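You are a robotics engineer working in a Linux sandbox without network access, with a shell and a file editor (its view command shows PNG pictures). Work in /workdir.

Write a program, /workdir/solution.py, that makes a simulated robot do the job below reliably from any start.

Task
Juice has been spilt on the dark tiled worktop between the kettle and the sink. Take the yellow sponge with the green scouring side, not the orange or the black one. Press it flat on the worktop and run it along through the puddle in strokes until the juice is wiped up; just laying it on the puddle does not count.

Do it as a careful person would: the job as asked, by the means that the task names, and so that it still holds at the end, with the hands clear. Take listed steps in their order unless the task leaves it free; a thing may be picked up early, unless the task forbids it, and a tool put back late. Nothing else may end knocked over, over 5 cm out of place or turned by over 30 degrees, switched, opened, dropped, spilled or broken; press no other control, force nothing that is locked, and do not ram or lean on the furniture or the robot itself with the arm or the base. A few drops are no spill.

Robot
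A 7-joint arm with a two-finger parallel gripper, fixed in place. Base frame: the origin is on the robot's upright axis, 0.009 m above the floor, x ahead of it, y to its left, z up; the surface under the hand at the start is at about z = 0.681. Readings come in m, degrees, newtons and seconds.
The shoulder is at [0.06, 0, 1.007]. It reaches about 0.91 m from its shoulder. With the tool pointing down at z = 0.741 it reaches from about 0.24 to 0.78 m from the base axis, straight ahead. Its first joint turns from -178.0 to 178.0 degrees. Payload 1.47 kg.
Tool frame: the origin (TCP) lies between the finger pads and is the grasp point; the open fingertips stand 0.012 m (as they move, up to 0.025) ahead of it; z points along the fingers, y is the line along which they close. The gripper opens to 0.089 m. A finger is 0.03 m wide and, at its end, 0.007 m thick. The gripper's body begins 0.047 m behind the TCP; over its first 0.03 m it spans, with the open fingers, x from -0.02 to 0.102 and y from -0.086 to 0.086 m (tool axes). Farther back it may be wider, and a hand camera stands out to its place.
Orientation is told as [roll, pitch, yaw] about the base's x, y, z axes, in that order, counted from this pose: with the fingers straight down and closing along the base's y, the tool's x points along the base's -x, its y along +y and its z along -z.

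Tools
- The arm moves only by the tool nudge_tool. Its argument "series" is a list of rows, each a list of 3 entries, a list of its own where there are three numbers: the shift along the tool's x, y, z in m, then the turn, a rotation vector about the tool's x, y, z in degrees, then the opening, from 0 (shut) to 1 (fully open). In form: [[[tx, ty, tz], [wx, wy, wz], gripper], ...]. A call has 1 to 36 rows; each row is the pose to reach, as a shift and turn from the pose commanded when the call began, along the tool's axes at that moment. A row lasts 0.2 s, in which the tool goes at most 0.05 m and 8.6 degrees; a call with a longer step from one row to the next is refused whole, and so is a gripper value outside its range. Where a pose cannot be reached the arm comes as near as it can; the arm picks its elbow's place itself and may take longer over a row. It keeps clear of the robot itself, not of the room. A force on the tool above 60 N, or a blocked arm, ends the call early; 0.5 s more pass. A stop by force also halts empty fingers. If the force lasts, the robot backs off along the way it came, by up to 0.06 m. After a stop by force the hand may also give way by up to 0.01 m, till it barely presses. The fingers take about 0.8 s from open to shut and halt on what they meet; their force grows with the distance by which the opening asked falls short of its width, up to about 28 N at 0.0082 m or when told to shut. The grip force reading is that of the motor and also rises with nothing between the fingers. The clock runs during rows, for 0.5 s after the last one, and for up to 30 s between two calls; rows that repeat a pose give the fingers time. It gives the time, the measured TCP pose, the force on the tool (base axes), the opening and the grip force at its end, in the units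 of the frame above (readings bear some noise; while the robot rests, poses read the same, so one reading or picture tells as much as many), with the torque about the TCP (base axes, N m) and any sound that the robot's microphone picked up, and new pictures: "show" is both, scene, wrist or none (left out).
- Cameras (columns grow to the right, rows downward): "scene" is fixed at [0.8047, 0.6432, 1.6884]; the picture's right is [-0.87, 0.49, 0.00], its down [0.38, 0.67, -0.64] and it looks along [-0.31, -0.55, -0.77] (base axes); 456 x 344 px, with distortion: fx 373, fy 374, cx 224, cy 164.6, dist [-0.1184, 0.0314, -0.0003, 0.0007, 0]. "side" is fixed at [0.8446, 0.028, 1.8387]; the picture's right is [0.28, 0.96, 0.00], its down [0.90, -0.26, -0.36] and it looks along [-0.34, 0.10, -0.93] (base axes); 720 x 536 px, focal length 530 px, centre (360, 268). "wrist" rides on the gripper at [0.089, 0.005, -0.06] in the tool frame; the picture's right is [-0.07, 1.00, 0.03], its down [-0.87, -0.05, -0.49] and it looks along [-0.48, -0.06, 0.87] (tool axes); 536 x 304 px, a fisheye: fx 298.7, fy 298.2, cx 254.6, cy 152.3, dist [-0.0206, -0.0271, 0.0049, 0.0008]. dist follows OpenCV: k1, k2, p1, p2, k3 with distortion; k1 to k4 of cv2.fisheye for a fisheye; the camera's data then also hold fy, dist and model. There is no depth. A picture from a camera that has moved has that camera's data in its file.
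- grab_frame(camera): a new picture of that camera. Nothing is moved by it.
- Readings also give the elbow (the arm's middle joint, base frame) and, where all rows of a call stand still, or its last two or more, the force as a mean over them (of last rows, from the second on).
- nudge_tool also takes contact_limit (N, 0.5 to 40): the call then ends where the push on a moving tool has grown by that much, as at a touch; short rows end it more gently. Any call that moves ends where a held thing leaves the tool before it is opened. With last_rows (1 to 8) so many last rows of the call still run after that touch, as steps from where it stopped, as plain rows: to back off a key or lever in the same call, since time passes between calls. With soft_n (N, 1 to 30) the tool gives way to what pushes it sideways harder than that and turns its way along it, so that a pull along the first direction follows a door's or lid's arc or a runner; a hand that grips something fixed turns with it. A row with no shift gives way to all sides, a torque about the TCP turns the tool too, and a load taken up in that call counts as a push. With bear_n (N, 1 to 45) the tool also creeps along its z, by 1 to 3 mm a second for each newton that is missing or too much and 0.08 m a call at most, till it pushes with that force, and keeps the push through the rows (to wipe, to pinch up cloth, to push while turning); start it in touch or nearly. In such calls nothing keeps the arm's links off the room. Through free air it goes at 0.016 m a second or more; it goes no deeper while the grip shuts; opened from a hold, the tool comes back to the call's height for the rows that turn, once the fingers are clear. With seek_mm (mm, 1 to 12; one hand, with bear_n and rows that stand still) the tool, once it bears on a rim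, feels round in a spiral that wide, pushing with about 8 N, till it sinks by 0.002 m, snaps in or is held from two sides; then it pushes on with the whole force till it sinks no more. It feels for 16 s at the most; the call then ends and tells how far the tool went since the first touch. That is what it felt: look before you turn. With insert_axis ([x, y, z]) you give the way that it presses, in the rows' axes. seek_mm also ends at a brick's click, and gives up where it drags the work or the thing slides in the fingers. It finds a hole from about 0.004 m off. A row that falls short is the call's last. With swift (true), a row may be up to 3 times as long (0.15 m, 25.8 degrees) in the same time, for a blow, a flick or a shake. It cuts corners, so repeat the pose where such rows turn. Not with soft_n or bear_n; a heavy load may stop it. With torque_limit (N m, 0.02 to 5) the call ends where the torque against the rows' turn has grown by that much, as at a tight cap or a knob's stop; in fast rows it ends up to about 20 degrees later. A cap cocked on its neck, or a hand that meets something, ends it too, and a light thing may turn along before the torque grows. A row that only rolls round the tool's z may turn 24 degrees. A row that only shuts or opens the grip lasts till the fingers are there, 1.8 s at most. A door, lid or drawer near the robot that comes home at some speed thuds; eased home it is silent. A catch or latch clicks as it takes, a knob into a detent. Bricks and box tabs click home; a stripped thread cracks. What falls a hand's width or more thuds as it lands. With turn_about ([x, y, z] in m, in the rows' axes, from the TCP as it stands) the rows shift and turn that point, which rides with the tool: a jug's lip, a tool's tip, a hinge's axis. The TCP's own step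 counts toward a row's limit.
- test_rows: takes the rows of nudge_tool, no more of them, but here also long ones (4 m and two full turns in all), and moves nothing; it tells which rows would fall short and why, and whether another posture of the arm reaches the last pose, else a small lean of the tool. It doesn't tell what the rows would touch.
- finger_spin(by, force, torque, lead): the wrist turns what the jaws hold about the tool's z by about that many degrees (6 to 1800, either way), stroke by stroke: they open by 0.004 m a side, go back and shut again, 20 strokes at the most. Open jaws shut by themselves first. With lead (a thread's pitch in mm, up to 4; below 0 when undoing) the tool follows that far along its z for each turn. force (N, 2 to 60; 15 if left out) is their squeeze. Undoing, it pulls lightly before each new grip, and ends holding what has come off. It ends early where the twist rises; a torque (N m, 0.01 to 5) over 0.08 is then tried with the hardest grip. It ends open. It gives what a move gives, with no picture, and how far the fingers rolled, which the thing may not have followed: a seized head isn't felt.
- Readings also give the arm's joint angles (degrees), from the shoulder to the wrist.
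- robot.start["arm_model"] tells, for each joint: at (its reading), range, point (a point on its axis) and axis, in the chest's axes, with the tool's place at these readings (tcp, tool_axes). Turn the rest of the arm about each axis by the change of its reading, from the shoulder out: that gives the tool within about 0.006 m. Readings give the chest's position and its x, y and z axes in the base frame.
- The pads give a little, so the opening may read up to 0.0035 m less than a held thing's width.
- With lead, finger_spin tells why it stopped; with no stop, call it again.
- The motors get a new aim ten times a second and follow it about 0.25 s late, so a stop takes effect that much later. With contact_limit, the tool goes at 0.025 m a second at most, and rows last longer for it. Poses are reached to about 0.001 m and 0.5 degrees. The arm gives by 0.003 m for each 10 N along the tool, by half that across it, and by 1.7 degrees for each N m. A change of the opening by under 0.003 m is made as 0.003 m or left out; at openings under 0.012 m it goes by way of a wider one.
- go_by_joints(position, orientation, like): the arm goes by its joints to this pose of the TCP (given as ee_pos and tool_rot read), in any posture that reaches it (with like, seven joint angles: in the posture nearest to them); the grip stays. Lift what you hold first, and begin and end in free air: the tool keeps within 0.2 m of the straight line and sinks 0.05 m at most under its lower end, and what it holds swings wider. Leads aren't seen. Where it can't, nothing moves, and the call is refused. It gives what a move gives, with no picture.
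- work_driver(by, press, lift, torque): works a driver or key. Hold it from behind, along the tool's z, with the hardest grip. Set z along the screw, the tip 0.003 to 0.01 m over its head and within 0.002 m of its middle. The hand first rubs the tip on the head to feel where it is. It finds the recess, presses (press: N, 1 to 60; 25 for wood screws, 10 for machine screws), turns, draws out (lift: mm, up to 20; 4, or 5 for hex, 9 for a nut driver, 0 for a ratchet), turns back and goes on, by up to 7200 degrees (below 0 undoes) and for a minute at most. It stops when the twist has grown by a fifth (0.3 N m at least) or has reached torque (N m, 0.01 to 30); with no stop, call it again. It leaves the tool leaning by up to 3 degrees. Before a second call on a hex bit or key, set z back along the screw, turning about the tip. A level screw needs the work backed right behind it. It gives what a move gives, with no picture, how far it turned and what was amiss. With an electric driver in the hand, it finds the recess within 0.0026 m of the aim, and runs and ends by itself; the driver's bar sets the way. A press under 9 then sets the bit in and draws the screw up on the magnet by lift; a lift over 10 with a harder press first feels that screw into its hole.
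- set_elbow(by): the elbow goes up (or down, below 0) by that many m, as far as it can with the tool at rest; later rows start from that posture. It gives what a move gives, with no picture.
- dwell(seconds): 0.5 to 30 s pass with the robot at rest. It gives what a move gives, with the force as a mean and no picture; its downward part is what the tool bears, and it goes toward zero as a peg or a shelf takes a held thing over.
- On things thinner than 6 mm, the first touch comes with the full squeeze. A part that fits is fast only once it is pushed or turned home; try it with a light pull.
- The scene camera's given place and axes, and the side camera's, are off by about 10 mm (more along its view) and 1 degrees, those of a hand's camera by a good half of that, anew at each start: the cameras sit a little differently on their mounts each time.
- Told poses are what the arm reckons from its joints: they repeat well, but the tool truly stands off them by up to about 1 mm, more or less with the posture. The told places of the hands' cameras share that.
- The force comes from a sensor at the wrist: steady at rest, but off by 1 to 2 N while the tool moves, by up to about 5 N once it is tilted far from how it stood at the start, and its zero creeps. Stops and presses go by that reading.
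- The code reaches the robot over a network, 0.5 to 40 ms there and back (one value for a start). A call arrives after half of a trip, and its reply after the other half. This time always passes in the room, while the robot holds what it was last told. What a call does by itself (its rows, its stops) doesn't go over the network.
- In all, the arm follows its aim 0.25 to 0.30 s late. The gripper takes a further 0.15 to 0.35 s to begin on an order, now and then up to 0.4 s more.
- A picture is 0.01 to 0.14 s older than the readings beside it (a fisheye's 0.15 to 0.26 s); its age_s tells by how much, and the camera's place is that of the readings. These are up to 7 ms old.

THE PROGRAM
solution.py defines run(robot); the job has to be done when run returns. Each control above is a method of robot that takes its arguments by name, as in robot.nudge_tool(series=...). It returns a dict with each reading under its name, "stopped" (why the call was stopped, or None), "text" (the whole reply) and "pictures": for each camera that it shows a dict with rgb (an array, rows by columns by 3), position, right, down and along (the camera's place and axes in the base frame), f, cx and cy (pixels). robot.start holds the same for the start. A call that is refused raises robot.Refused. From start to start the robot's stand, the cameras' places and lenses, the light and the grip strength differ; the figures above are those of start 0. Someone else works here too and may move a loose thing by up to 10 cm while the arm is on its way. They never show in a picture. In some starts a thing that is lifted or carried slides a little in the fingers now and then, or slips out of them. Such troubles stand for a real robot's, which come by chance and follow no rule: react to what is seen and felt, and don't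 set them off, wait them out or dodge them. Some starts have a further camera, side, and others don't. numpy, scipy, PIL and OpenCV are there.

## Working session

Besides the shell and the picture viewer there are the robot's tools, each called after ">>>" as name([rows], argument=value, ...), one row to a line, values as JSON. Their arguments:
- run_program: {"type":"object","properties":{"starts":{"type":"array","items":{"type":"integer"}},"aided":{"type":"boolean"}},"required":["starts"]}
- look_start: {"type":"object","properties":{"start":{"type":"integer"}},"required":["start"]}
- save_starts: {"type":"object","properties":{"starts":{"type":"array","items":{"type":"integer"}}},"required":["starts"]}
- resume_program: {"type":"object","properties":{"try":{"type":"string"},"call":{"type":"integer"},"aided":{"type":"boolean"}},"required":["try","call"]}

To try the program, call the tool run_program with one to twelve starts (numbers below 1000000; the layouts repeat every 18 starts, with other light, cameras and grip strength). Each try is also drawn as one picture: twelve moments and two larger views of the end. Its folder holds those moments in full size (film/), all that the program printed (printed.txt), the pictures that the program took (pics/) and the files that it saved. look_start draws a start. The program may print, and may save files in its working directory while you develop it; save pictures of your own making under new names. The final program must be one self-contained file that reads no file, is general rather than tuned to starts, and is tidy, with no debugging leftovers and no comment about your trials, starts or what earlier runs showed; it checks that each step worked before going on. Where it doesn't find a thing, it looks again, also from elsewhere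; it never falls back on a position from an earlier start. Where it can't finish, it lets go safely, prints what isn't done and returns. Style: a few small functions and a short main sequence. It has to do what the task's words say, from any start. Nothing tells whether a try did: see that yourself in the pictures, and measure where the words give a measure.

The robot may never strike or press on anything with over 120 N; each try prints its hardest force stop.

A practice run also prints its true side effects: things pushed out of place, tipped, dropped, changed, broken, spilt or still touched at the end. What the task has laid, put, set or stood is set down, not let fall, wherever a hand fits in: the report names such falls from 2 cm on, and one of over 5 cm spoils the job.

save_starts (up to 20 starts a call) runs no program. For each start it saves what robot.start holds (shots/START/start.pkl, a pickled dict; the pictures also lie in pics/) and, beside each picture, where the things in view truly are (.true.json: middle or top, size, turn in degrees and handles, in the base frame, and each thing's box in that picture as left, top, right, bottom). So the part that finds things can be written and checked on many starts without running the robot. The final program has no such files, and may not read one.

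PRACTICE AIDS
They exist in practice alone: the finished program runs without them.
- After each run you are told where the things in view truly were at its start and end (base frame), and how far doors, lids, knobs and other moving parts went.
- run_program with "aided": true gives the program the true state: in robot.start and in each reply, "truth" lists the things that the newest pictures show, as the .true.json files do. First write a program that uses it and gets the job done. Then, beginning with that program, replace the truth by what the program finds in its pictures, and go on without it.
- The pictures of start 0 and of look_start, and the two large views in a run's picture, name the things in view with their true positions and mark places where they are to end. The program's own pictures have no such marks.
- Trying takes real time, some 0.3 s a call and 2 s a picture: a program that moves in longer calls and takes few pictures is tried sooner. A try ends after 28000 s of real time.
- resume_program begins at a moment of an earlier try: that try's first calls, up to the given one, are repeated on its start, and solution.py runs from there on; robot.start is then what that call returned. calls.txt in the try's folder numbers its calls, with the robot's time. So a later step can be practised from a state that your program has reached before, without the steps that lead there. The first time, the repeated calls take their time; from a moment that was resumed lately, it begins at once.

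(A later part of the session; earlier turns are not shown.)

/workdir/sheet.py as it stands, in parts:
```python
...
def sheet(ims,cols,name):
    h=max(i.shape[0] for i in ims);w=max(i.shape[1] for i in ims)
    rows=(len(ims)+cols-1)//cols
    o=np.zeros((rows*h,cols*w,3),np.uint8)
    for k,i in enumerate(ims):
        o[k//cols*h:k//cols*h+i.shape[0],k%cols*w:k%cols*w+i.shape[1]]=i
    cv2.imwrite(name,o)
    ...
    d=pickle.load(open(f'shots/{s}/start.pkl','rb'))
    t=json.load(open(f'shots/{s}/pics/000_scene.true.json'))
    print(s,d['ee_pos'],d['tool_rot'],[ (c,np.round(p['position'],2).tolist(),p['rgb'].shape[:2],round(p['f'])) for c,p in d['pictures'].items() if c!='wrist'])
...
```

```bash
cd /workdir; cat > tab.py <<'E'
import pickle,json,sys,numpy as np,os
for s in sorted(map(int,os.listdir('shots')),key=lambda s:(s%18,s)):
    d=pickle.load(open(f'shots/{s}/start.pkl','rb'))
    T=[]
    for c in d['pictures']: T+=json.load(open(f'shots/{s}/pics/000_{c}.true.json'))['things']
    sp=max([x for x in T if x['name']=='sponge'],key=lambda x:x['centre'][2])
    c=np.array(sp['centre']);k=np.array(sp['corners'])[:,:2]
    e=[k[1]-k[0],k[2]-k[1]];l=max(e,key=np.linalg.norm)
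    a=np.degrees(np.arctan2(l[1],l[0]));r=np.degrees(np.arctan2(c[1],c[0]-.06))
    tap=[x for x in T if x['name']=='tap spout']
    tp=np.array(tap[0]['pivot'])-c if tap else None
    print(s,list(d['pictures'])[2:],c,'D %.3f psi %4.0f'%(np.linalg.norm(c-[.06,0,1.007]),(a-r+90)%180-90),'j',np.round(d['joint angles']).astype(int),np.round(tp,3) if tap else '')
E
python3 tab.py
```

```text
0 ['side'] [0.834 0.006 0.928] D 0.778 psi   65 j [-36 -25   6 123   2  82 148] [ 0.019 -0.181  0.153]
18 ['side'] [0.834 0.006 0.928] D 0.778 psi   65 j [  68  -18    0  117    0   81 -111] 
1 ['side'] [ 0.558 -0.653  0.929] D 0.825 psi    4 j [-47  -8   0 108   0  80 133] [-0.161 -0.138  0.152]
19 ['side'] [ 0.558 -0.653  0.929] D 0.825 psi    4 j [-86 -15   0 115   0  80  93] [-0.161 -0.138  0.152]
2 ['side'] [ 0.475 -0.694  0.928] D 0.812 psi   53 j [-70 -16   0 105   0  92 110] [-0.156 -0.104  0.152]
20 ['side'] [ 0.475 -0.694  0.928] D 0.812 psi   53 j [  77  -52  -39  123  -30  100 -135] 
3 ['side'] [ 0.491 -0.704  0.943] D 0.828 psi  -73 j [  68  -38  -39  108  -23  103 -149] 
21 ['side'] [ 0.491 -0.704  0.943] D 0.828 psi  -73 j [-92 -17   0 112   0  85  88] [-0.179 -0.136  0.152]
4 ['side'] [ 0.473 -0.725  0.929] D 0.838 psi   -6 j [-68 -11  -3 104   0  87 109] [-0.154 -0.108  0.153]
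22 ['side'] [ 0.472 -0.725  0.929] D 0.838 psi   -6 j [-63   1   0  99   0  80 117] [-0.154 -0.108  0.153]
5 ['side'] [ 0.552 -0.637  0.935] D 0.808 psi   66 j [-38 -16   3 116   1  80 144] 
23 ['side'] [ 0.552 -0.638  0.935] D 0.809 psi   66 j [-34  -4  -3  94   0  90 143] [-0.174 -0.137  0.153]
6 ['side'] [ 0.632 -0.577  0.931] D 0.816 psi   67 j [-92 -44  55 109  35  98 139] 
24 ['side'] [ 0.632 -0.577  0.931] D 0.816 psi   67 j [  80  -44  -42  116  -28   99 -138] 
7 ['side'] [ 0.842 -0.208  0.939] D 0.812 psi  -66 j [-33 -16 -12 104  -3  92 135] [-0.018 -0.184  0.152]
25 ['side'] [ 0.842 -0.208  0.939] D 0.812 psi  -66 j [  43  -12   -6  108   -1   85 -142] 
8 ['side'] [ 0.518 -0.666  0.93 ] D 0.812 psi   -3 j [-72 -16  -1 101   0  95 107] [-0.168 -0.126  0.152]
26 ['side'] [ 0.518 -0.666  0.93 ] D 0.812 psi   -3 j [-60 -13   0 108   0  86 120] [-0.169 -0.126  0.152]
9 ['side'] [ 0.536 -0.618  0.934] D 0.783 psi  -52 j [-74 -23   0 119   0  85 106] [-0.148 -0.142  0.152]
27 ['side'] [ 0.536 -0.618  0.934] D 0.783 psi  -52 j [-31   0  -2  96   0  84 147] [-0.148 -0.142  0.152]
10 ['side'] [ 0.66  -0.532  0.931] D 0.805 psi   -9 j [-54 -22   0 108   0  94 126] [-0.147 -0.158  0.152]
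28 ['side'] [ 0.66  -0.532  0.931] D 0.805 psi   -9 j [  80  -40  -56  111  -32   93 -151] 
11 ['side'] [ 0.526 -0.653  0.941] D 0.805 psi    1 j [-84   6   0  90   0  84  96] [-0.17  -0.133  0.153]
29 ['side'] [ 0.526 -0.653  0.941] D 0.805 psi    1 j [-58   2   0  93   0  85 122] [-0.17  -0.133  0.153]
12 ['side'] [ 0.611 -0.598  0.939] D 0.816 psi    3 j [  85  -44  -49  107  -33  103 -144] 
30 ['side'] [ 0.611 -0.598  0.939] D 0.816 psi    3 j [-63   4  -3  92   0  85 114] [-0.112 -0.142  0.152]
13 ['side'] [ 0.587 -0.621  0.947] D 0.817 psi  -16 j [-84 -45  42 117  28  98 133] 
31 ['side'] [ 0.587 -0.621  0.947] D 0.817 psi  -16 j [-50 -24   0 117   0  87 130] [-0.131 -0.125  0.152]
14 ['side'] [ 0.552 -0.639  0.938] D 0.809 psi   13 j [-52   1  -1  94   0  85 127] [-0.13  -0.124  0.152]
32 ['side'] [ 0.552 -0.639  0.938] D 0.809 psi   13 j [  83  -38  -40  105  -24  105 -137] 
15 ['side'] [ 0.656 -0.566  0.939] D 0.825 psi   49 j [-77 -16   0 101   0  94 103] [-0.15  -0.152  0.152]
33 ['side'] [ 0.656 -0.566  0.939] D 0.825 psi   49 j [  78  -51  -39  115  -31  106 -139] 
16 ['side'] [ 0.591 -0.624  0.944] D 0.822 psi  -23 j [-95 -41  48 106  30 102 132] 
34 ['side'] [ 0.591 -0.624  0.944] D 0.822 psi  -23 j [-80 -46  43 110  30 105 141] 
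17 ['side'] [ 0.559 -0.607  0.933] D 0.789 psi   28 j [-82 -51  31 116  25 109 127] 
35 ['side'] [ 0.559 -0.607  0.933] D 0.789 psi   28 j [  68  -38  -36  125  -22   88 -141] 
```

```bash
cd /workdir; cat > base.py <<'E'
import numpy as np, cv2, pickle
from scipy.spatial.transform import Rotation as Rot
DOWN = np.diag([-1.0, 1.0, -1.0])
SHOULDER = np.array([0.06, 0, 1.007])
class Arm:
    def __init__(self, robot):
        self.robot, self.last, self.grip = robot, robot.start, 1.0
    @property
    def p(self): return np.array(self.last["ee_pos"])
    @property
    def R(self): return Rot.from_euler("xyz", self.last["tool_rot"], degrees=True).as_matrix() @ DOWN
    def rows(self, p, R, grip, step):
        shift = self.R.T @ (p - self.p)
        turn = Rot.from_matrix(self.R.T @ R).as_rotvec(degrees=True)
        n = int(max(np.linalg.norm(shift) / step, np.linalg.norm(turn) / 8)) + 1
        return [[(shift*k/n).tolist(), (turn*k/n).tolist(), grip] for k in range(1, n+1)]
    def move(self, p, R=None, grip=None, step=0.04, **kw):
        if grip is not None: self.grip = grip
        self.last = self.robot.nudge_tool(series=self.rows(np.array(p), self.R if R is None else R, self.grip, step), **kw)
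        return self.last
    def joints(self, p, R, like):
        self.last = self.robot.go_by_joints(position=list(map(float,p)), orientation=Rot.from_matrix(R @ DOWN).as_euler("xyz", degrees=True).tolist(), like=like)
        return self.last
def frame(az, tilt, roll=0):
    # camera outward, fingers leaning outward by tilt
    return Rot.from_euler('z',az,degrees=True).as_matrix() @ Rot.from_euler('x',roll,degrees=True).as_matrix() @ Rot.from_euler('y',-tilt,degrees=True).as_matrix() @ np.diag([1.0,-1.0,-1.0])
E
cat base.py > solution.py; cat >> solution.py <<'E'
def run(robot):
    a = Arm(robot)
    sp = max([t for t in robot.start['truth'] if t['name']=='sponge'], key=lambda t:t['centre'][2])
    print(robot.start['truth'])
    c = np.array(sp['centre']); d = c-SHOULDER; az = np.degrees(np.arctan2(d[1], d[0])); u = np.array([d[0],d[1],0]); u/=np.linalg.norm(u)
    a.move(a.p+[0,0,1.22-a.p[2]])
    r=a.joints(SHOULDER*[1,1,0]+u*0.45+[0,0,1.2], frame(az,20), [az,-10,0,100,0,90,0]); print(r['text'])
    def snap(n):
        pickle.dump({k:robot.grab_frame(camera=k)['pictures'][k] for k in ('wrist','side','scene')}|{'p':a.p,'R':a.R}, open(n+'.pkl','wb'))
    snap('a')
    r=a.move(c-u*0.15+[0,0,0.15], frame(az,45)); print(r['text']); snap('b')
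    r=a.move(c-u*0.07+[0,0,0.08], frame(az,45)); print(r['text']); snap('c')
    for t in (45,40,35,32,30,28,25):
        print(t, robot.test_rows(series=a.rows(c+[0,0,0.01],frame(az,t),1.0,0.04))['text'])
    r=a.move(c-u*0.07+[0,0,0.08], frame(az,45),grip=0.0); r=a.move(a.p);r=a.move(a.p); print(r['text']); snap('d')
    r=a.move(c-u*0.25+[0,0,0.15], frame(az,85),grip=1.0); print(r['text']); snap('e')
    r=a.move(c-u*0.25+[0,0,0.15], frame(az,85)@Rot.from_euler('z',90,degrees=True).as_matrix(),grip=1.0); print(r['text']); snap('f')
E
```

```text
(no output)
```

>>> run_program(starts=[4], aided=true)

```text
start 4: the program ran to its end; ended at 15 s after 34 calls; force stops 0; side effects: sponge yellow was laid on the spill, not wiped over it; picture: runs/003_start4/film.png
truly, at the start (base frame, m): sponge middle [0.473, -0.725, 0.929]; tap spout middle [0.277, -0.747, 1.139], turned to -14.0 degrees (shut 0.0, open 60.0); hot tap lever middle [0.373, -0.765, 0.961], turned to 0.0 degrees (shut 0.0, open 90.0)
truly, at the end (base frame, m): sponge middle [0.473, -0.725, 0.929]; tap spout middle [0.277, -0.747, 1.139], turned to -14.0 degrees (shut 0.0, open 60.0); hot tap lever middle [0.373, -0.765, 0.961], turned to 0.0 degrees (shut 0.0, open 90.0); sponge middle [0.474, -0.706, 0.897]; red dish cloth middle [0.588, -0.649, 0.887], its own corners [[0.704, -0.644, 0.884], [0.699, -0.64, 0.89], [0.575, -0.759, 0.89], [0.578, -0.76, 0.884]], 53% lying open; sponge middle [0.531, -0.791, 0.897]; cold tap lever middle [0.242, -0.873, 0.961], turned to 0.0 degrees (shut 0.0, open 90.0); dish brush middle [0.267, -0.875, 1.327], turned 130.0 degrees
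truly, parts that move: tap spout turns from 0 (shut) to 60 (open) degrees: -14 at the start, -14 to -14 on the way, -14 at the end; hot tap lever turns from 0 (shut) to 90 (open) degrees: 0 at the start, 0 to 0 on the way, 0 at the end; cold tap lever turns from 0 (shut) to 90 (open) degrees: 0 at the start, 0 to 0 on the way, 0 at the end; soap dispenser pump slides from 0 (shut) to 13 (open) mm: -0 at the start, -0 to -0 on the way, -0 at the end
, 0.0], [0.0, 1.0, 0.0], [0.0, 0.0, 1.0]]
clock: 7.4
ee_pos: [0.4394, -0.664, 1.009]
tool_rot: [0.1, 45.2, 119.9]
wrist_force: [0.9, 0.5, 0.3]
torque: [-0.01, 0.12, -0.11]
opening: 0.0888
gripper_force: 0.0
joint angles: [-52.2, 32.3, -9.4, 87.0, 12.6, 16.1, -8.7]
elbow: [0.1762, -0.1639, 1.227]
joints allow a turn about the tool's z of: [210.0, -210.0]
chest position: [-0.0, -0.0, 1.007]
chest axes: [[1.0, 0.0, 0.0], [0.0, 1.0, 0.0], [0.0, 0.0, 1.0]]
45 every row is in reach
40 every row is in reach
35 every row is in reach
32 every row is in reach
30 would fall short: row 3 (row 3: the arm is stretched; short by 0.004 m and 1.0 degrees; no clear posture reaches the last pose from here; it does with the tool turned by [-26.0, -15.0, 0.0] degrees about the base axes)
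28 would fall short: row 3 (row 3: the arm is stretched; short by 0.01 m and 2.0 degrees; no clear posture reaches the last pose from here; it does with the tool turned by [-26.0, -15.0, 0.0] degrees about the base axes)
25 would fall short: row 3 (row 3: the arm is stretched; short by 0.018 m and 4.0 degrees; no clear posture reaches the last pose from here; it does with the tool turned by [-26.0, -15.0, 0.0] degrees about the base axes)
clock: 10.3
ee_pos: [0.4389, -0.6641, 1.0095]
tool_rot: [0.0, 44.8, 119.8]
wrist_force: [0.9, 0.0, 0.3]
mean force: [0.91, 0.11, 0.37]
torque: [0.03, 0.12, -0.09]
opening: 0.0
gripper_force: 15.7
joint angles: [-52.4, 32.2, -9.4, 86.7, 12.7, 16.9, -8.7]
elbow: [0.175, -0.1641, 1.2271]
joints allow a turn about the tool's z of: [210.0, -210.0]
chest position: [-0.0, -0.0, 1.007]
chest axes: [[1.0, 0.0, 0.0], [0.0, 1.0, 0.0], [0.0, 0.0, 1.0]]
clock: 12.2
ee_pos: [0.3482, -0.5066, 1.0787]
tool_rot: [-2.3, 85.1, 117.3]
wrist_force: [2.0, 0.8, 0.5]
torque: [0.05, 0.04, -0.33]
opening: 0.0888
gripper_force: 0.1
joint angles: [-79.8, 9.8, 20.8, 142.3, 1.8, -56.6, -4.1]
elbow: [0.096, -0.0929, 1.2868]
joints allow a turn about the tool's z of: [310.0, -180.0]
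chest position: [-0.0, -0.0, 1.007]
chest axes: [[1.0, 0.0, 0.0], [0.0, 1.0, 0.0], [0.0, 0.0, 1.0]]
clock: 15.2
ee_pos: [0.3495, -0.5086, 1.0786]
tool_rot: [-85.0, 0.0, 29.6]
wrist_force: [2.1, 1.1, 0.4]
torque: [0.03, 0.04, -0.36]
opening: 0.0888
gripper_force: 0.1
joint angles: [-87.5, 10.8, 29.3, 141.7, 2.7, -56.3, 83.4]
elbow: [0.0902, -0.0979, 1.286]
joints allow a turn about the tool's z of: [220.0, -270.0]
chest position: [-0.0, -0.0, 1.007]
chest axes: [[1.0, 0.0, 0.0], [0.0, 1.0, 0.0], [0.0, 0.0, 1.0]]
```

```bash
cd /workdir; ls runs/003_start4 runs/003_start4/pics; head -c 1500 runs/003_start4/printed.txt; python3 - <<'E'
import pickle,cv2,numpy as np
from sheet import sheet
D={n:pickle.load(open(f'runs/003_start4/{n}.pkl','rb')) for n in 'abcdef'}
sheet([cv2.resize(D[n]['wrist']['rgb'][:,:,::-1],None,fx=1.5,fy=1.5,interpolation=cv2.INTER_CUBIC) for n in 'abcd'],2,'v1.png')
sheet([D[n]['side']['rgb'][:,:,::-1] for n in 'cdef'],2,'v2.png')
sheet([cv2.resize(D[n]['scene']['rgb'][:,:,::-1],None,fx=1.6,fy=1.6,interpolation=cv2.INTER_CUBIC) for n in 'cdef'],2,'v3.png')
E
```

```text
runs/003_start4:
a.pkl
b.pkl
c.pkl
calls.txt
d.pkl
e.pkl
f.pkl
film
film.png
pics
printed.txt
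solution.py

runs/003_start4/pics:
000_scene.json
000_scene.png
000_side.json
000_side.png
000_wrist.json
000_wrist.png
003_wrist.json
003_wrist.png
004_side.json
004_side.png
005_scene.json
005_scene.png
007_wrist.json
007_wrist.png
008_side.json
008_side.png
009_scene.json
009_scene.png
011_wrist.json
011_wrist.png
012_side.json
012_side.png
013_scene.json
013_scene.png
024_wrist.json
024_wrist.png
025_side.json
025_side.png
026_scene.json
026_scene.png
028_wrist.json
028_wrist.png
029_side.json
029_side.png
030_scene.json
030_scene.png
032_wrist.json
032_wrist.png
033_side.json
033_side.png
034_scene.json
034_scene.png
[{'name': 'sponge', 'centre': [0.473, -0.725, 0.929], 'corners': [[0.463, -0.778, 0.942], [0.518, -0.754, 0.942], [0.482, -0.672, 0.916], [0.427, -0.696, 0.93]], 'top_z': 0.945}, {'name': 'tap spout', 'centre': [0.277, -0.747, 1.139], 'handles': [[0.263, -0.715, 1.142]], 'moves': 'turns', 'axis': [0.0, 0.0, 1.0], 'pivot': [0.319, -0.833, 1.082], 'now': -14.0, 'shut_open': [0.0, 60.0]}, {'name': 'hot tap lever', 'centre': [0.373, -0.765, 0.961], 'handles': [[0.352, -0.74, 0.967]], 'moves': 'turns', 'axis': [0.0, 0.0, -1.0], 'pivot': [0.384, -0.778, 0.952], 'now': 0.0, 'shut_open': [0.0, 90.0]}]
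clock: 4.0
ee_pos: [0.2834, -0.3909, 1.1997]
tool_rot: [0.0, 20.1, 119.8]
wrist_force: [0.3, -0.1, 0.5]
torque: [0.04, 0.05, -0.02]
opening: 0.0888
gripper_force: 0.0
joint angles: [-47.0, -18.6, -10.2, 103.8, -4.4, 74.4, 3.3]
elbow: [0.0229, 0.026, 1.301]
chest position: [-0.0, -0.0, 1.007]
chest axes: [[1.0, 0.0, 0.0], [0.0, 1.0, 0.0], [0.0, 0.0, 1.0]]
clock: 6.1
ee_pos: [0.3967, -0.5954, 1.0787]
tool_rot: [0.0, 44.7, 119.3]
wrist_force: [0.9, -0.1, 0.0]
torque: [0.02, 0.1, -0.09]
opening: 0.0888
gripper_force: 0.1
joint angles: [-47.7, 12.9, -13.5, 103.6, 6.8, 19.3, -4.5]
elbow: [0.1281, -0.0931, 1.2811]
joints allow a turn about the tool's z of: [210.0, -210.0]
chest position: [-0.0, -0.0, 1.007]
chest axes: [[1.0, 0.0, 0.0], [0.0, 1.0, 0.0], [0.0, 0.0, 1.0]]
clock: 7.4
ee_pos: [0.4394, -0.664, 1.009]
tool_rot: [0.1, 45.2, 119.9]
wrist_force: [0.9, 0.5, 0.3]
torque: [-0.01, 0.12, -0
```

View /workdir/v1.png

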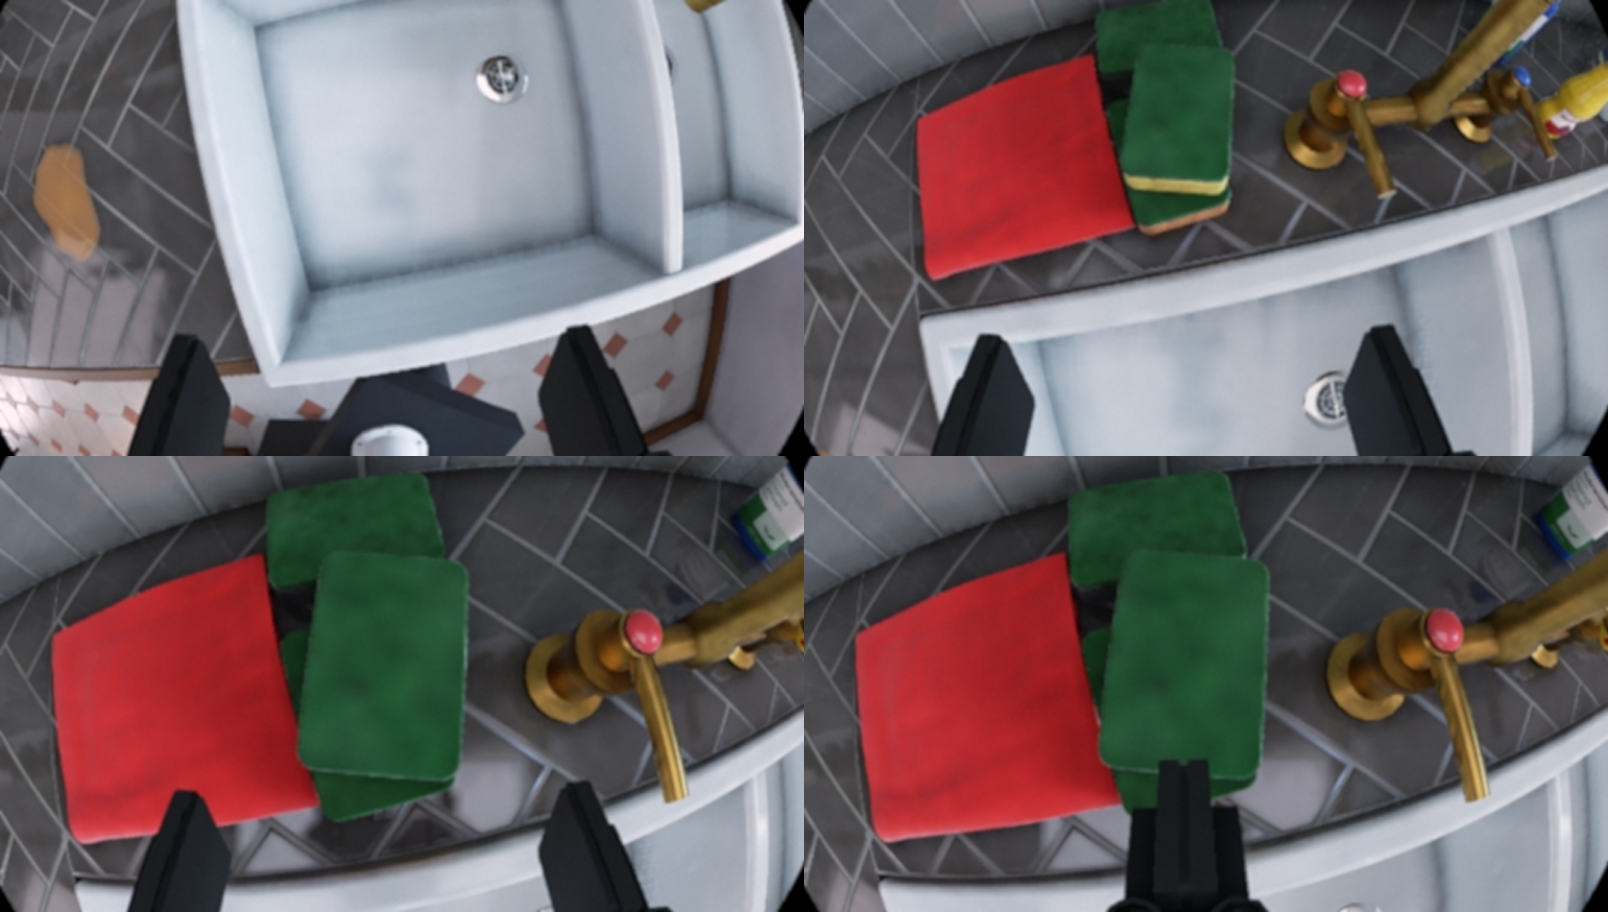

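View /workdir/v2.png

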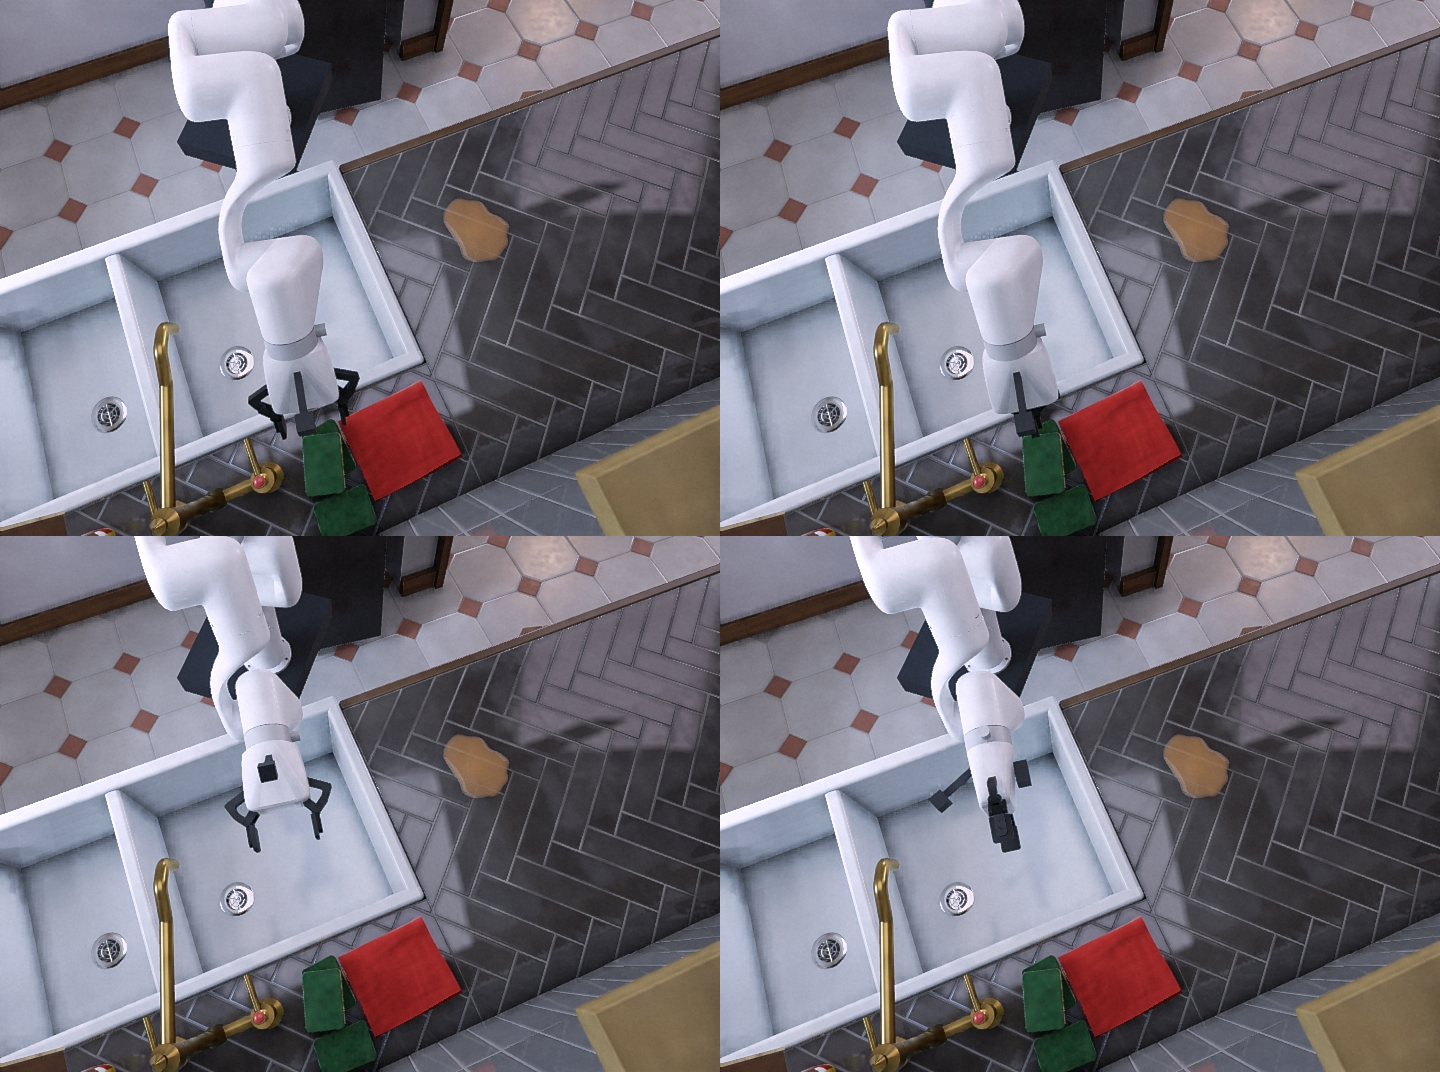

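View /workdir/v3.png

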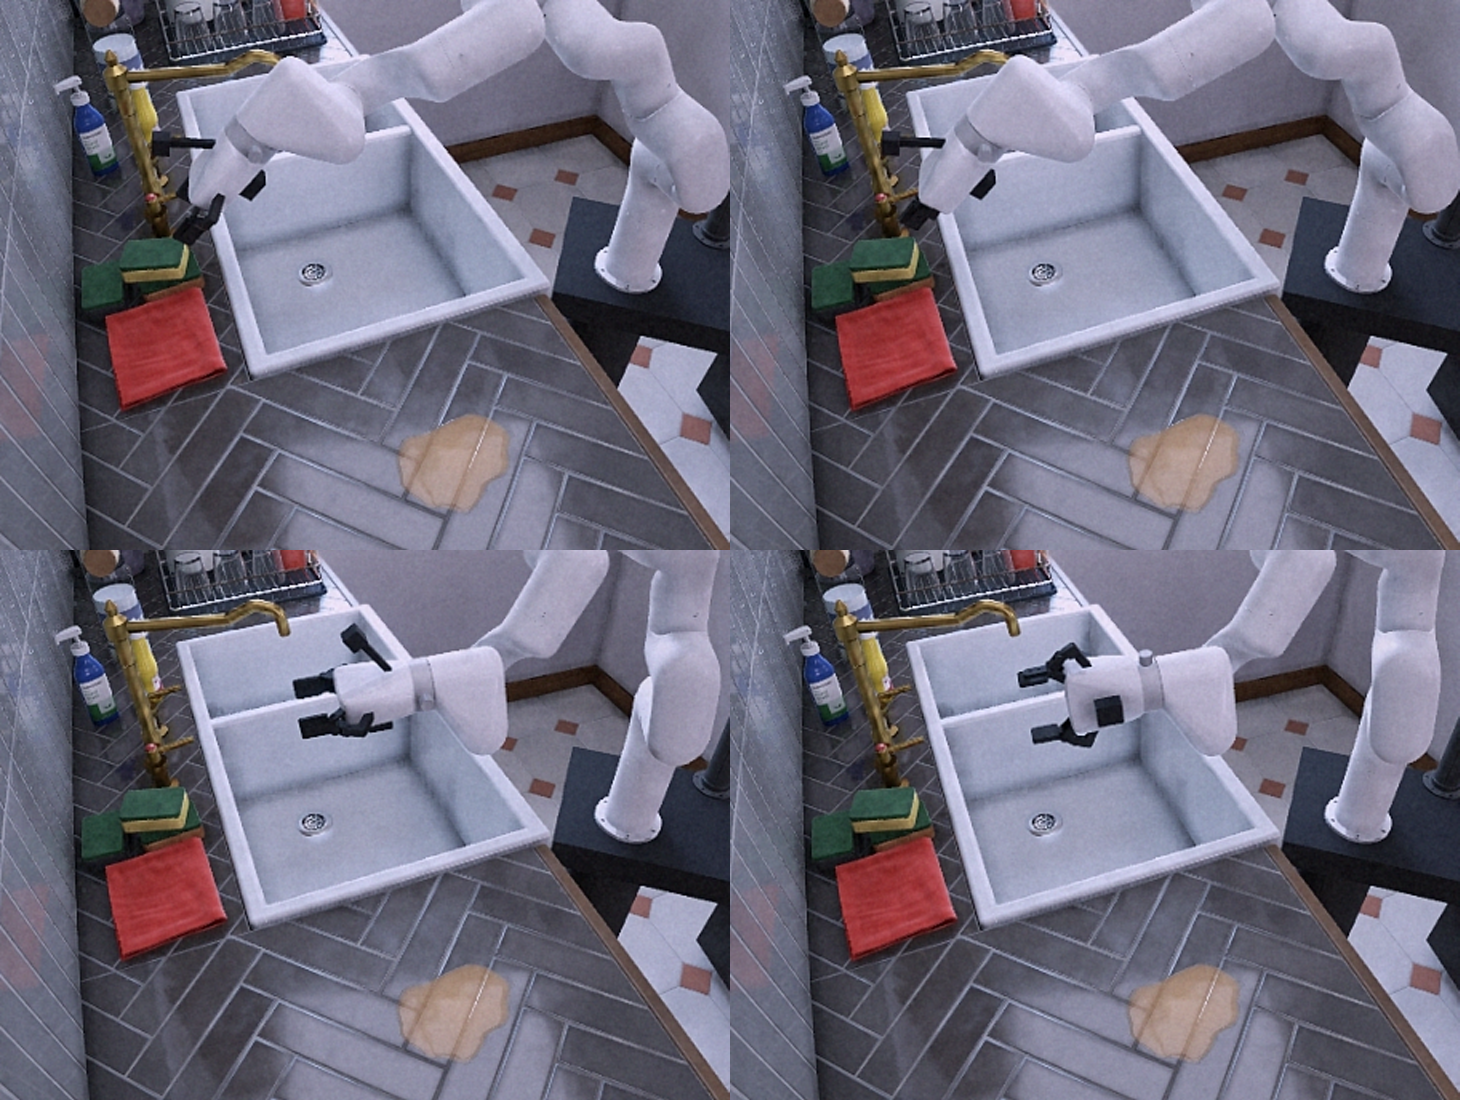

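```bash
cd /workdir; cat >> base.py <<'E'
def project(cam, pts):
    d = (np.asarray(pts, float) - cam["position"]) @ np.array([cam["right"], cam["down"], cam["along"]]).T
    x, y, z = d[..., 0], d[..., 1], d[..., 2]
    k = cam.get("dist", np.zeros(5))
    if cam.get("model") == "fisheye":
        r = np.hypot(x, y) + 1e-12; t = np.arctan2(r, z)
        s = t * (1 + k[0]*t**2 + k[1]*t**4 + k[2]*t**6 + k[3]*t**8) / r
        u, v = x*s, y*s
    else:
        x, y = x/z, y/z; r2 = x*x+y*y
        s = 1 + k[0]*r2 + k[1]*r2**2 + k[4]*r2**3
        u, v = x*s + 2*k[2]*x*y + k[3]*(r2+2*x*x), y*s + k[2]*(r2+2*y*y) + 2*k[3]*x*y
    return np.stack([u*cam["f"] + cam["cx"], v*cam.get("fy", cam["f"]) + cam["cy"]], -1)
E
cat > topview.py <<'E'
from base import *
import json
from sheet import sheet
ims=[]
for s in range(18):
    d=pickle.load(open(f'shots/{s}/start.pkl','rb'))
    sp=max([x for x in json.load(open(f'shots/{s}/pics/000_scene.true.json'))['things'] if x['name']=='sponge'],key=lambda x:x['centre'][2])
    c=np.array(sp['centre']);u=(c-SHOULDER)*[1,1,0];u/=np.linalg.norm(u);l=np.array([-u[1],u[0],0])
    a,b=np.meshgrid(np.arange(0.72,-0.3,-0.0034),np.arange(1.0,0.0,-0.0034))
    P=SHOULDER*[1,1,0]+a[...,None]*l+b[...,None]*u+[0,0,c[2]-0.048]
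    cam=d['pictures']['scene'];uv=project(cam,P).astype(np.float32)
    im=cv2.remap(cam['rgb'][:,:,::-1].copy(),uv[...,0],uv[...,1],cv2.INTER_LINEAR)
    o=(int(.72/.0034),int(1/.0034))
    for r in (0.5,0.65,0.8): cv2.circle(im,o,int(r/.0034),(255,255,0),1)
    cv2.putText(im,str(s),(5,20),0,0.7,(255,0,255),2)
    ims.append(im)
sheet(ims,6,'v1.png')
E
python3 topview.py
```

```text
(no output)
```

View /workdir/v1.png

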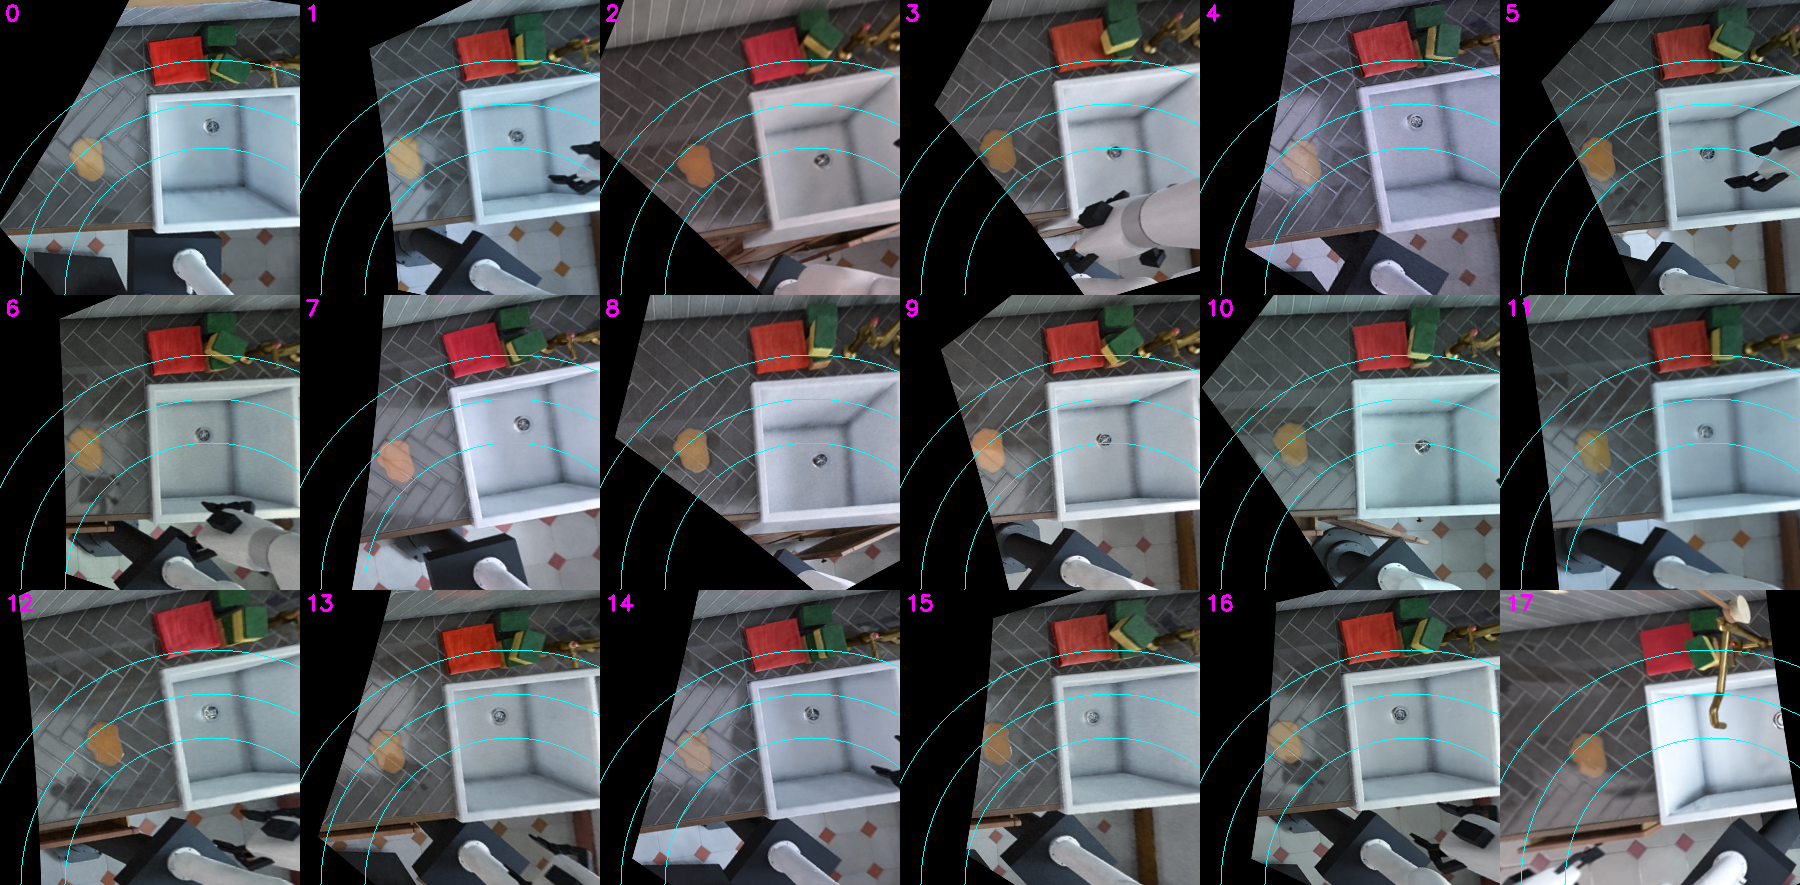

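```bash
cd /workdir; cat base.py > solution.py; cat >> solution.py <<'E'
UP=np.array([0,0,1.0])
def stretch(p,R):
    d=p-0.247*R[:,2]-SHOULDER; a=d@R[:,2]
    return np.hypot(a,np.sqrt(max(d@d-a*a,0))-0.076)
def bearing(p): return np.degrees(np.arctan2(p[1]-SHOULDER[1],p[0]-SHOULDER[0]))
def head(az): return np.array([np.cos(np.radians(az)),np.sin(np.radians(az)),0])
def plan(c,yaw,mintilt=20):
    az=bearing(c); psi=(yaw-az+90)%180-90; sg=np.sign(psi); best=None
    for mu in np.arange(0,min(abs(psi),32)+.1,2):
        for rho in range(0,18,2):
            for th in range(mintilt,62,2):
                R=frame(az+psi-sg*mu,th,-sg*rho)
                low=0.015*abs(R[2,0])+0.037*abs(R[2,1])
                depth=0.022+0.006*min(rho/10,1)
                tip=c+UP*(0.016-depth+low)
                p=tip-0.021*R[:,2]
                lean=abs(R[:,2]@head(az+90))/-R[2,2]
                cost=(mu/10)**2+(rho/6)**2+((th-20)/20)**2+(max(lean-0.25,0)/0.15)**2
                if stretch(p+0.025*UP,R)<0.644 and (best is None or cost<best[0]): best=(cost,p,R,(psi,mu,rho,th,lean))
    return best
def truth(r):
    sp=max([t for t in r['truth'] if t['name']=='sponge'], key=lambda t:t['centre'][2])
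    k=np.array(sp['corners'])[:,:2];l=max([k[1]-k[0],k[2]-k[1]],key=np.linalg.norm)
    return np.array(sp['centre']),np.degrees(np.arctan2(l[1],l[0])),sp
def puddle(cam,z):
    a,b=np.meshgrid(np.arange(0,0.9,0.003),np.arange(-0.8,0.8,0.003));P=np.dstack([a,b,0*a+z])
    uv=project(cam,P).astype(np.float32); im=cv2.remap(cam['rgb'],uv[...,0],uv[...,1],cv2.INTER_LINEAR)
    h,s,v=cv2.split(cv2.cvtColor(im,cv2.COLOR_RGB2HSV))
    m=((h>=7)&(h<=28)&(s>55)&(v>110)).astype(np.uint8); m=cv2.morphologyEx(m,cv2.MORPH_CLOSE,np.ones((3,3)));m=cv2.morphologyEx(m,cv2.MORPH_OPEN,np.ones((11,11)))
    n,lab,st,_=cv2.connectedComponentsWithStats(m); k=1+np.argmax(st[1:,4]); return P[lab==k]
def run(robot):
    a = Arm(robot); log=[]
    def snap(n,cams=('wrist',)):
        d={'name':n,'p':a.p,'R':a.R}
        for k in cams:
            r=robot.grab_frame(camera=k); d[k]=r['pictures'][k]; d['truth_'+k]=r.get('truth')
        log.append(d); pickle.dump(log,open('log.pkl','wb'))
        try: t=truth(r)[2]
        except Exception: t=None
        print(n,a.last['clock'],a.p,a.last['tool_rot'],'F',a.last['wrist_force'],'open',a.last['opening'],a.last['gripper_force'],a.last['stopped'],t and (t['centre'],t['top_z'],round(truth(r)[1])))
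        return r
    c,yaw,_=truth(robot.start); az=bearing(c); u=head(az); z0=c[2]-0.048
    pud=puddle(robot.start['pictures']['scene'],z0); pc=pud.mean(0); print('puddle',pc,len(pud))
    a.move(a.p+[0,0,1.22-a.p[2]])
    a.joints(SHOULDER*[1,1,0]+u*0.5+[0,0,1.18], frame(az,35), [az,-10,0,100,0,70,0])
    cam=robot.start['pictures']['wrist']; s0=Arm(robot); cpos=s0.R.T@(cam['position']-s0.p); cal=s0.R.T@cam['along']
    def view(n,daz,tilt,dist):
        R=frame(az+daz,tilt); p=c-R@(cpos+dist*cal); print(stretch(p,R)); a.move(p,R); a.move(a.p); return snap(n)
    view('v0',0,65,0.30); view('v1',-50,62,0.23); view('v2',15,65,0.22); r=view('v3',0,38,0.21)
    c,yaw,_=truth(r)
    _,p,R,info=plan(c,yaw); print(info)
    a.move(p+0.045*UP-0.015*u,R); snap('pre')
    a.move(p+0.025*UP,R); a.move(p,R,step=0.01,contact_limit=4); snap('down',('wrist','scene'))
    a.move(a.p,grip=0.05/0.089); a.move(a.p); snap('shut',('wrist','scene'))
    a.move(a.p+0.025*UP,step=0.01); snap('lift',('wrist','scene'))
    th=max(info[3],30)
    rad=np.linalg.norm((p-SHOULDER)[:2])
    a.move(SHOULDER*[1,1,0]+u*(rad-0.02)+UP*(p[2]+0.03),frame(az,th)); snap('turn',('wrist','scene'))
    paz=bearing(pc)
    for b in np.linspace(az,paz,4)[1:]:
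        a.move(SHOULDER*[1,1,0]+head(b)*(rad-0.04)+UP*(p[2]+0.03),frame(b,th))
    u=head(paz); l=head(paz+90)
    a.move(pc+0.07*u+UP*0.06,frame(paz,th)); snap('over',('wrist','scene'))
    f0=np.array(a.last['wrist_force'])
    a.move(a.p-UP*0.06,step=0.005,contact_limit=3); snap('touch',('wrist','scene'))
    for k in range(5):
        a.move(a.p-UP*0.002); print(a.p,np.array(a.last['wrist_force'])-f0)
        if a.last['wrist_force'][2]-f0[2]>8: break
    snap('press',('wrist','scene')); z=a.p[2]
    for k,(x,y) in enumerate([(-0.07,0),(-0.07,0.04),(0.06,0.04),(0.06,-0.04),(-0.07,-0.04),(-0.07,0),(0.06,0)]):
        q=pc+x*u+y*l; q[2]=a.p[2]
        a.move(q,step=0.02); snap('s%d'%k,('scene',))
    a.move(a.p+UP*0.04); snap('up',('wrist','scene'))
    q=pc+0.15*u; q[2]=a.p[2]; a.move(q); a.move(a.p-UP*0.06,step=0.005,contact_limit=2); a.move(a.p,grip=1.0); a.move(a.p+0.1*UP-0.1*u); snap('end',('wrist','scene'))
E
```

```text
(no output)
```

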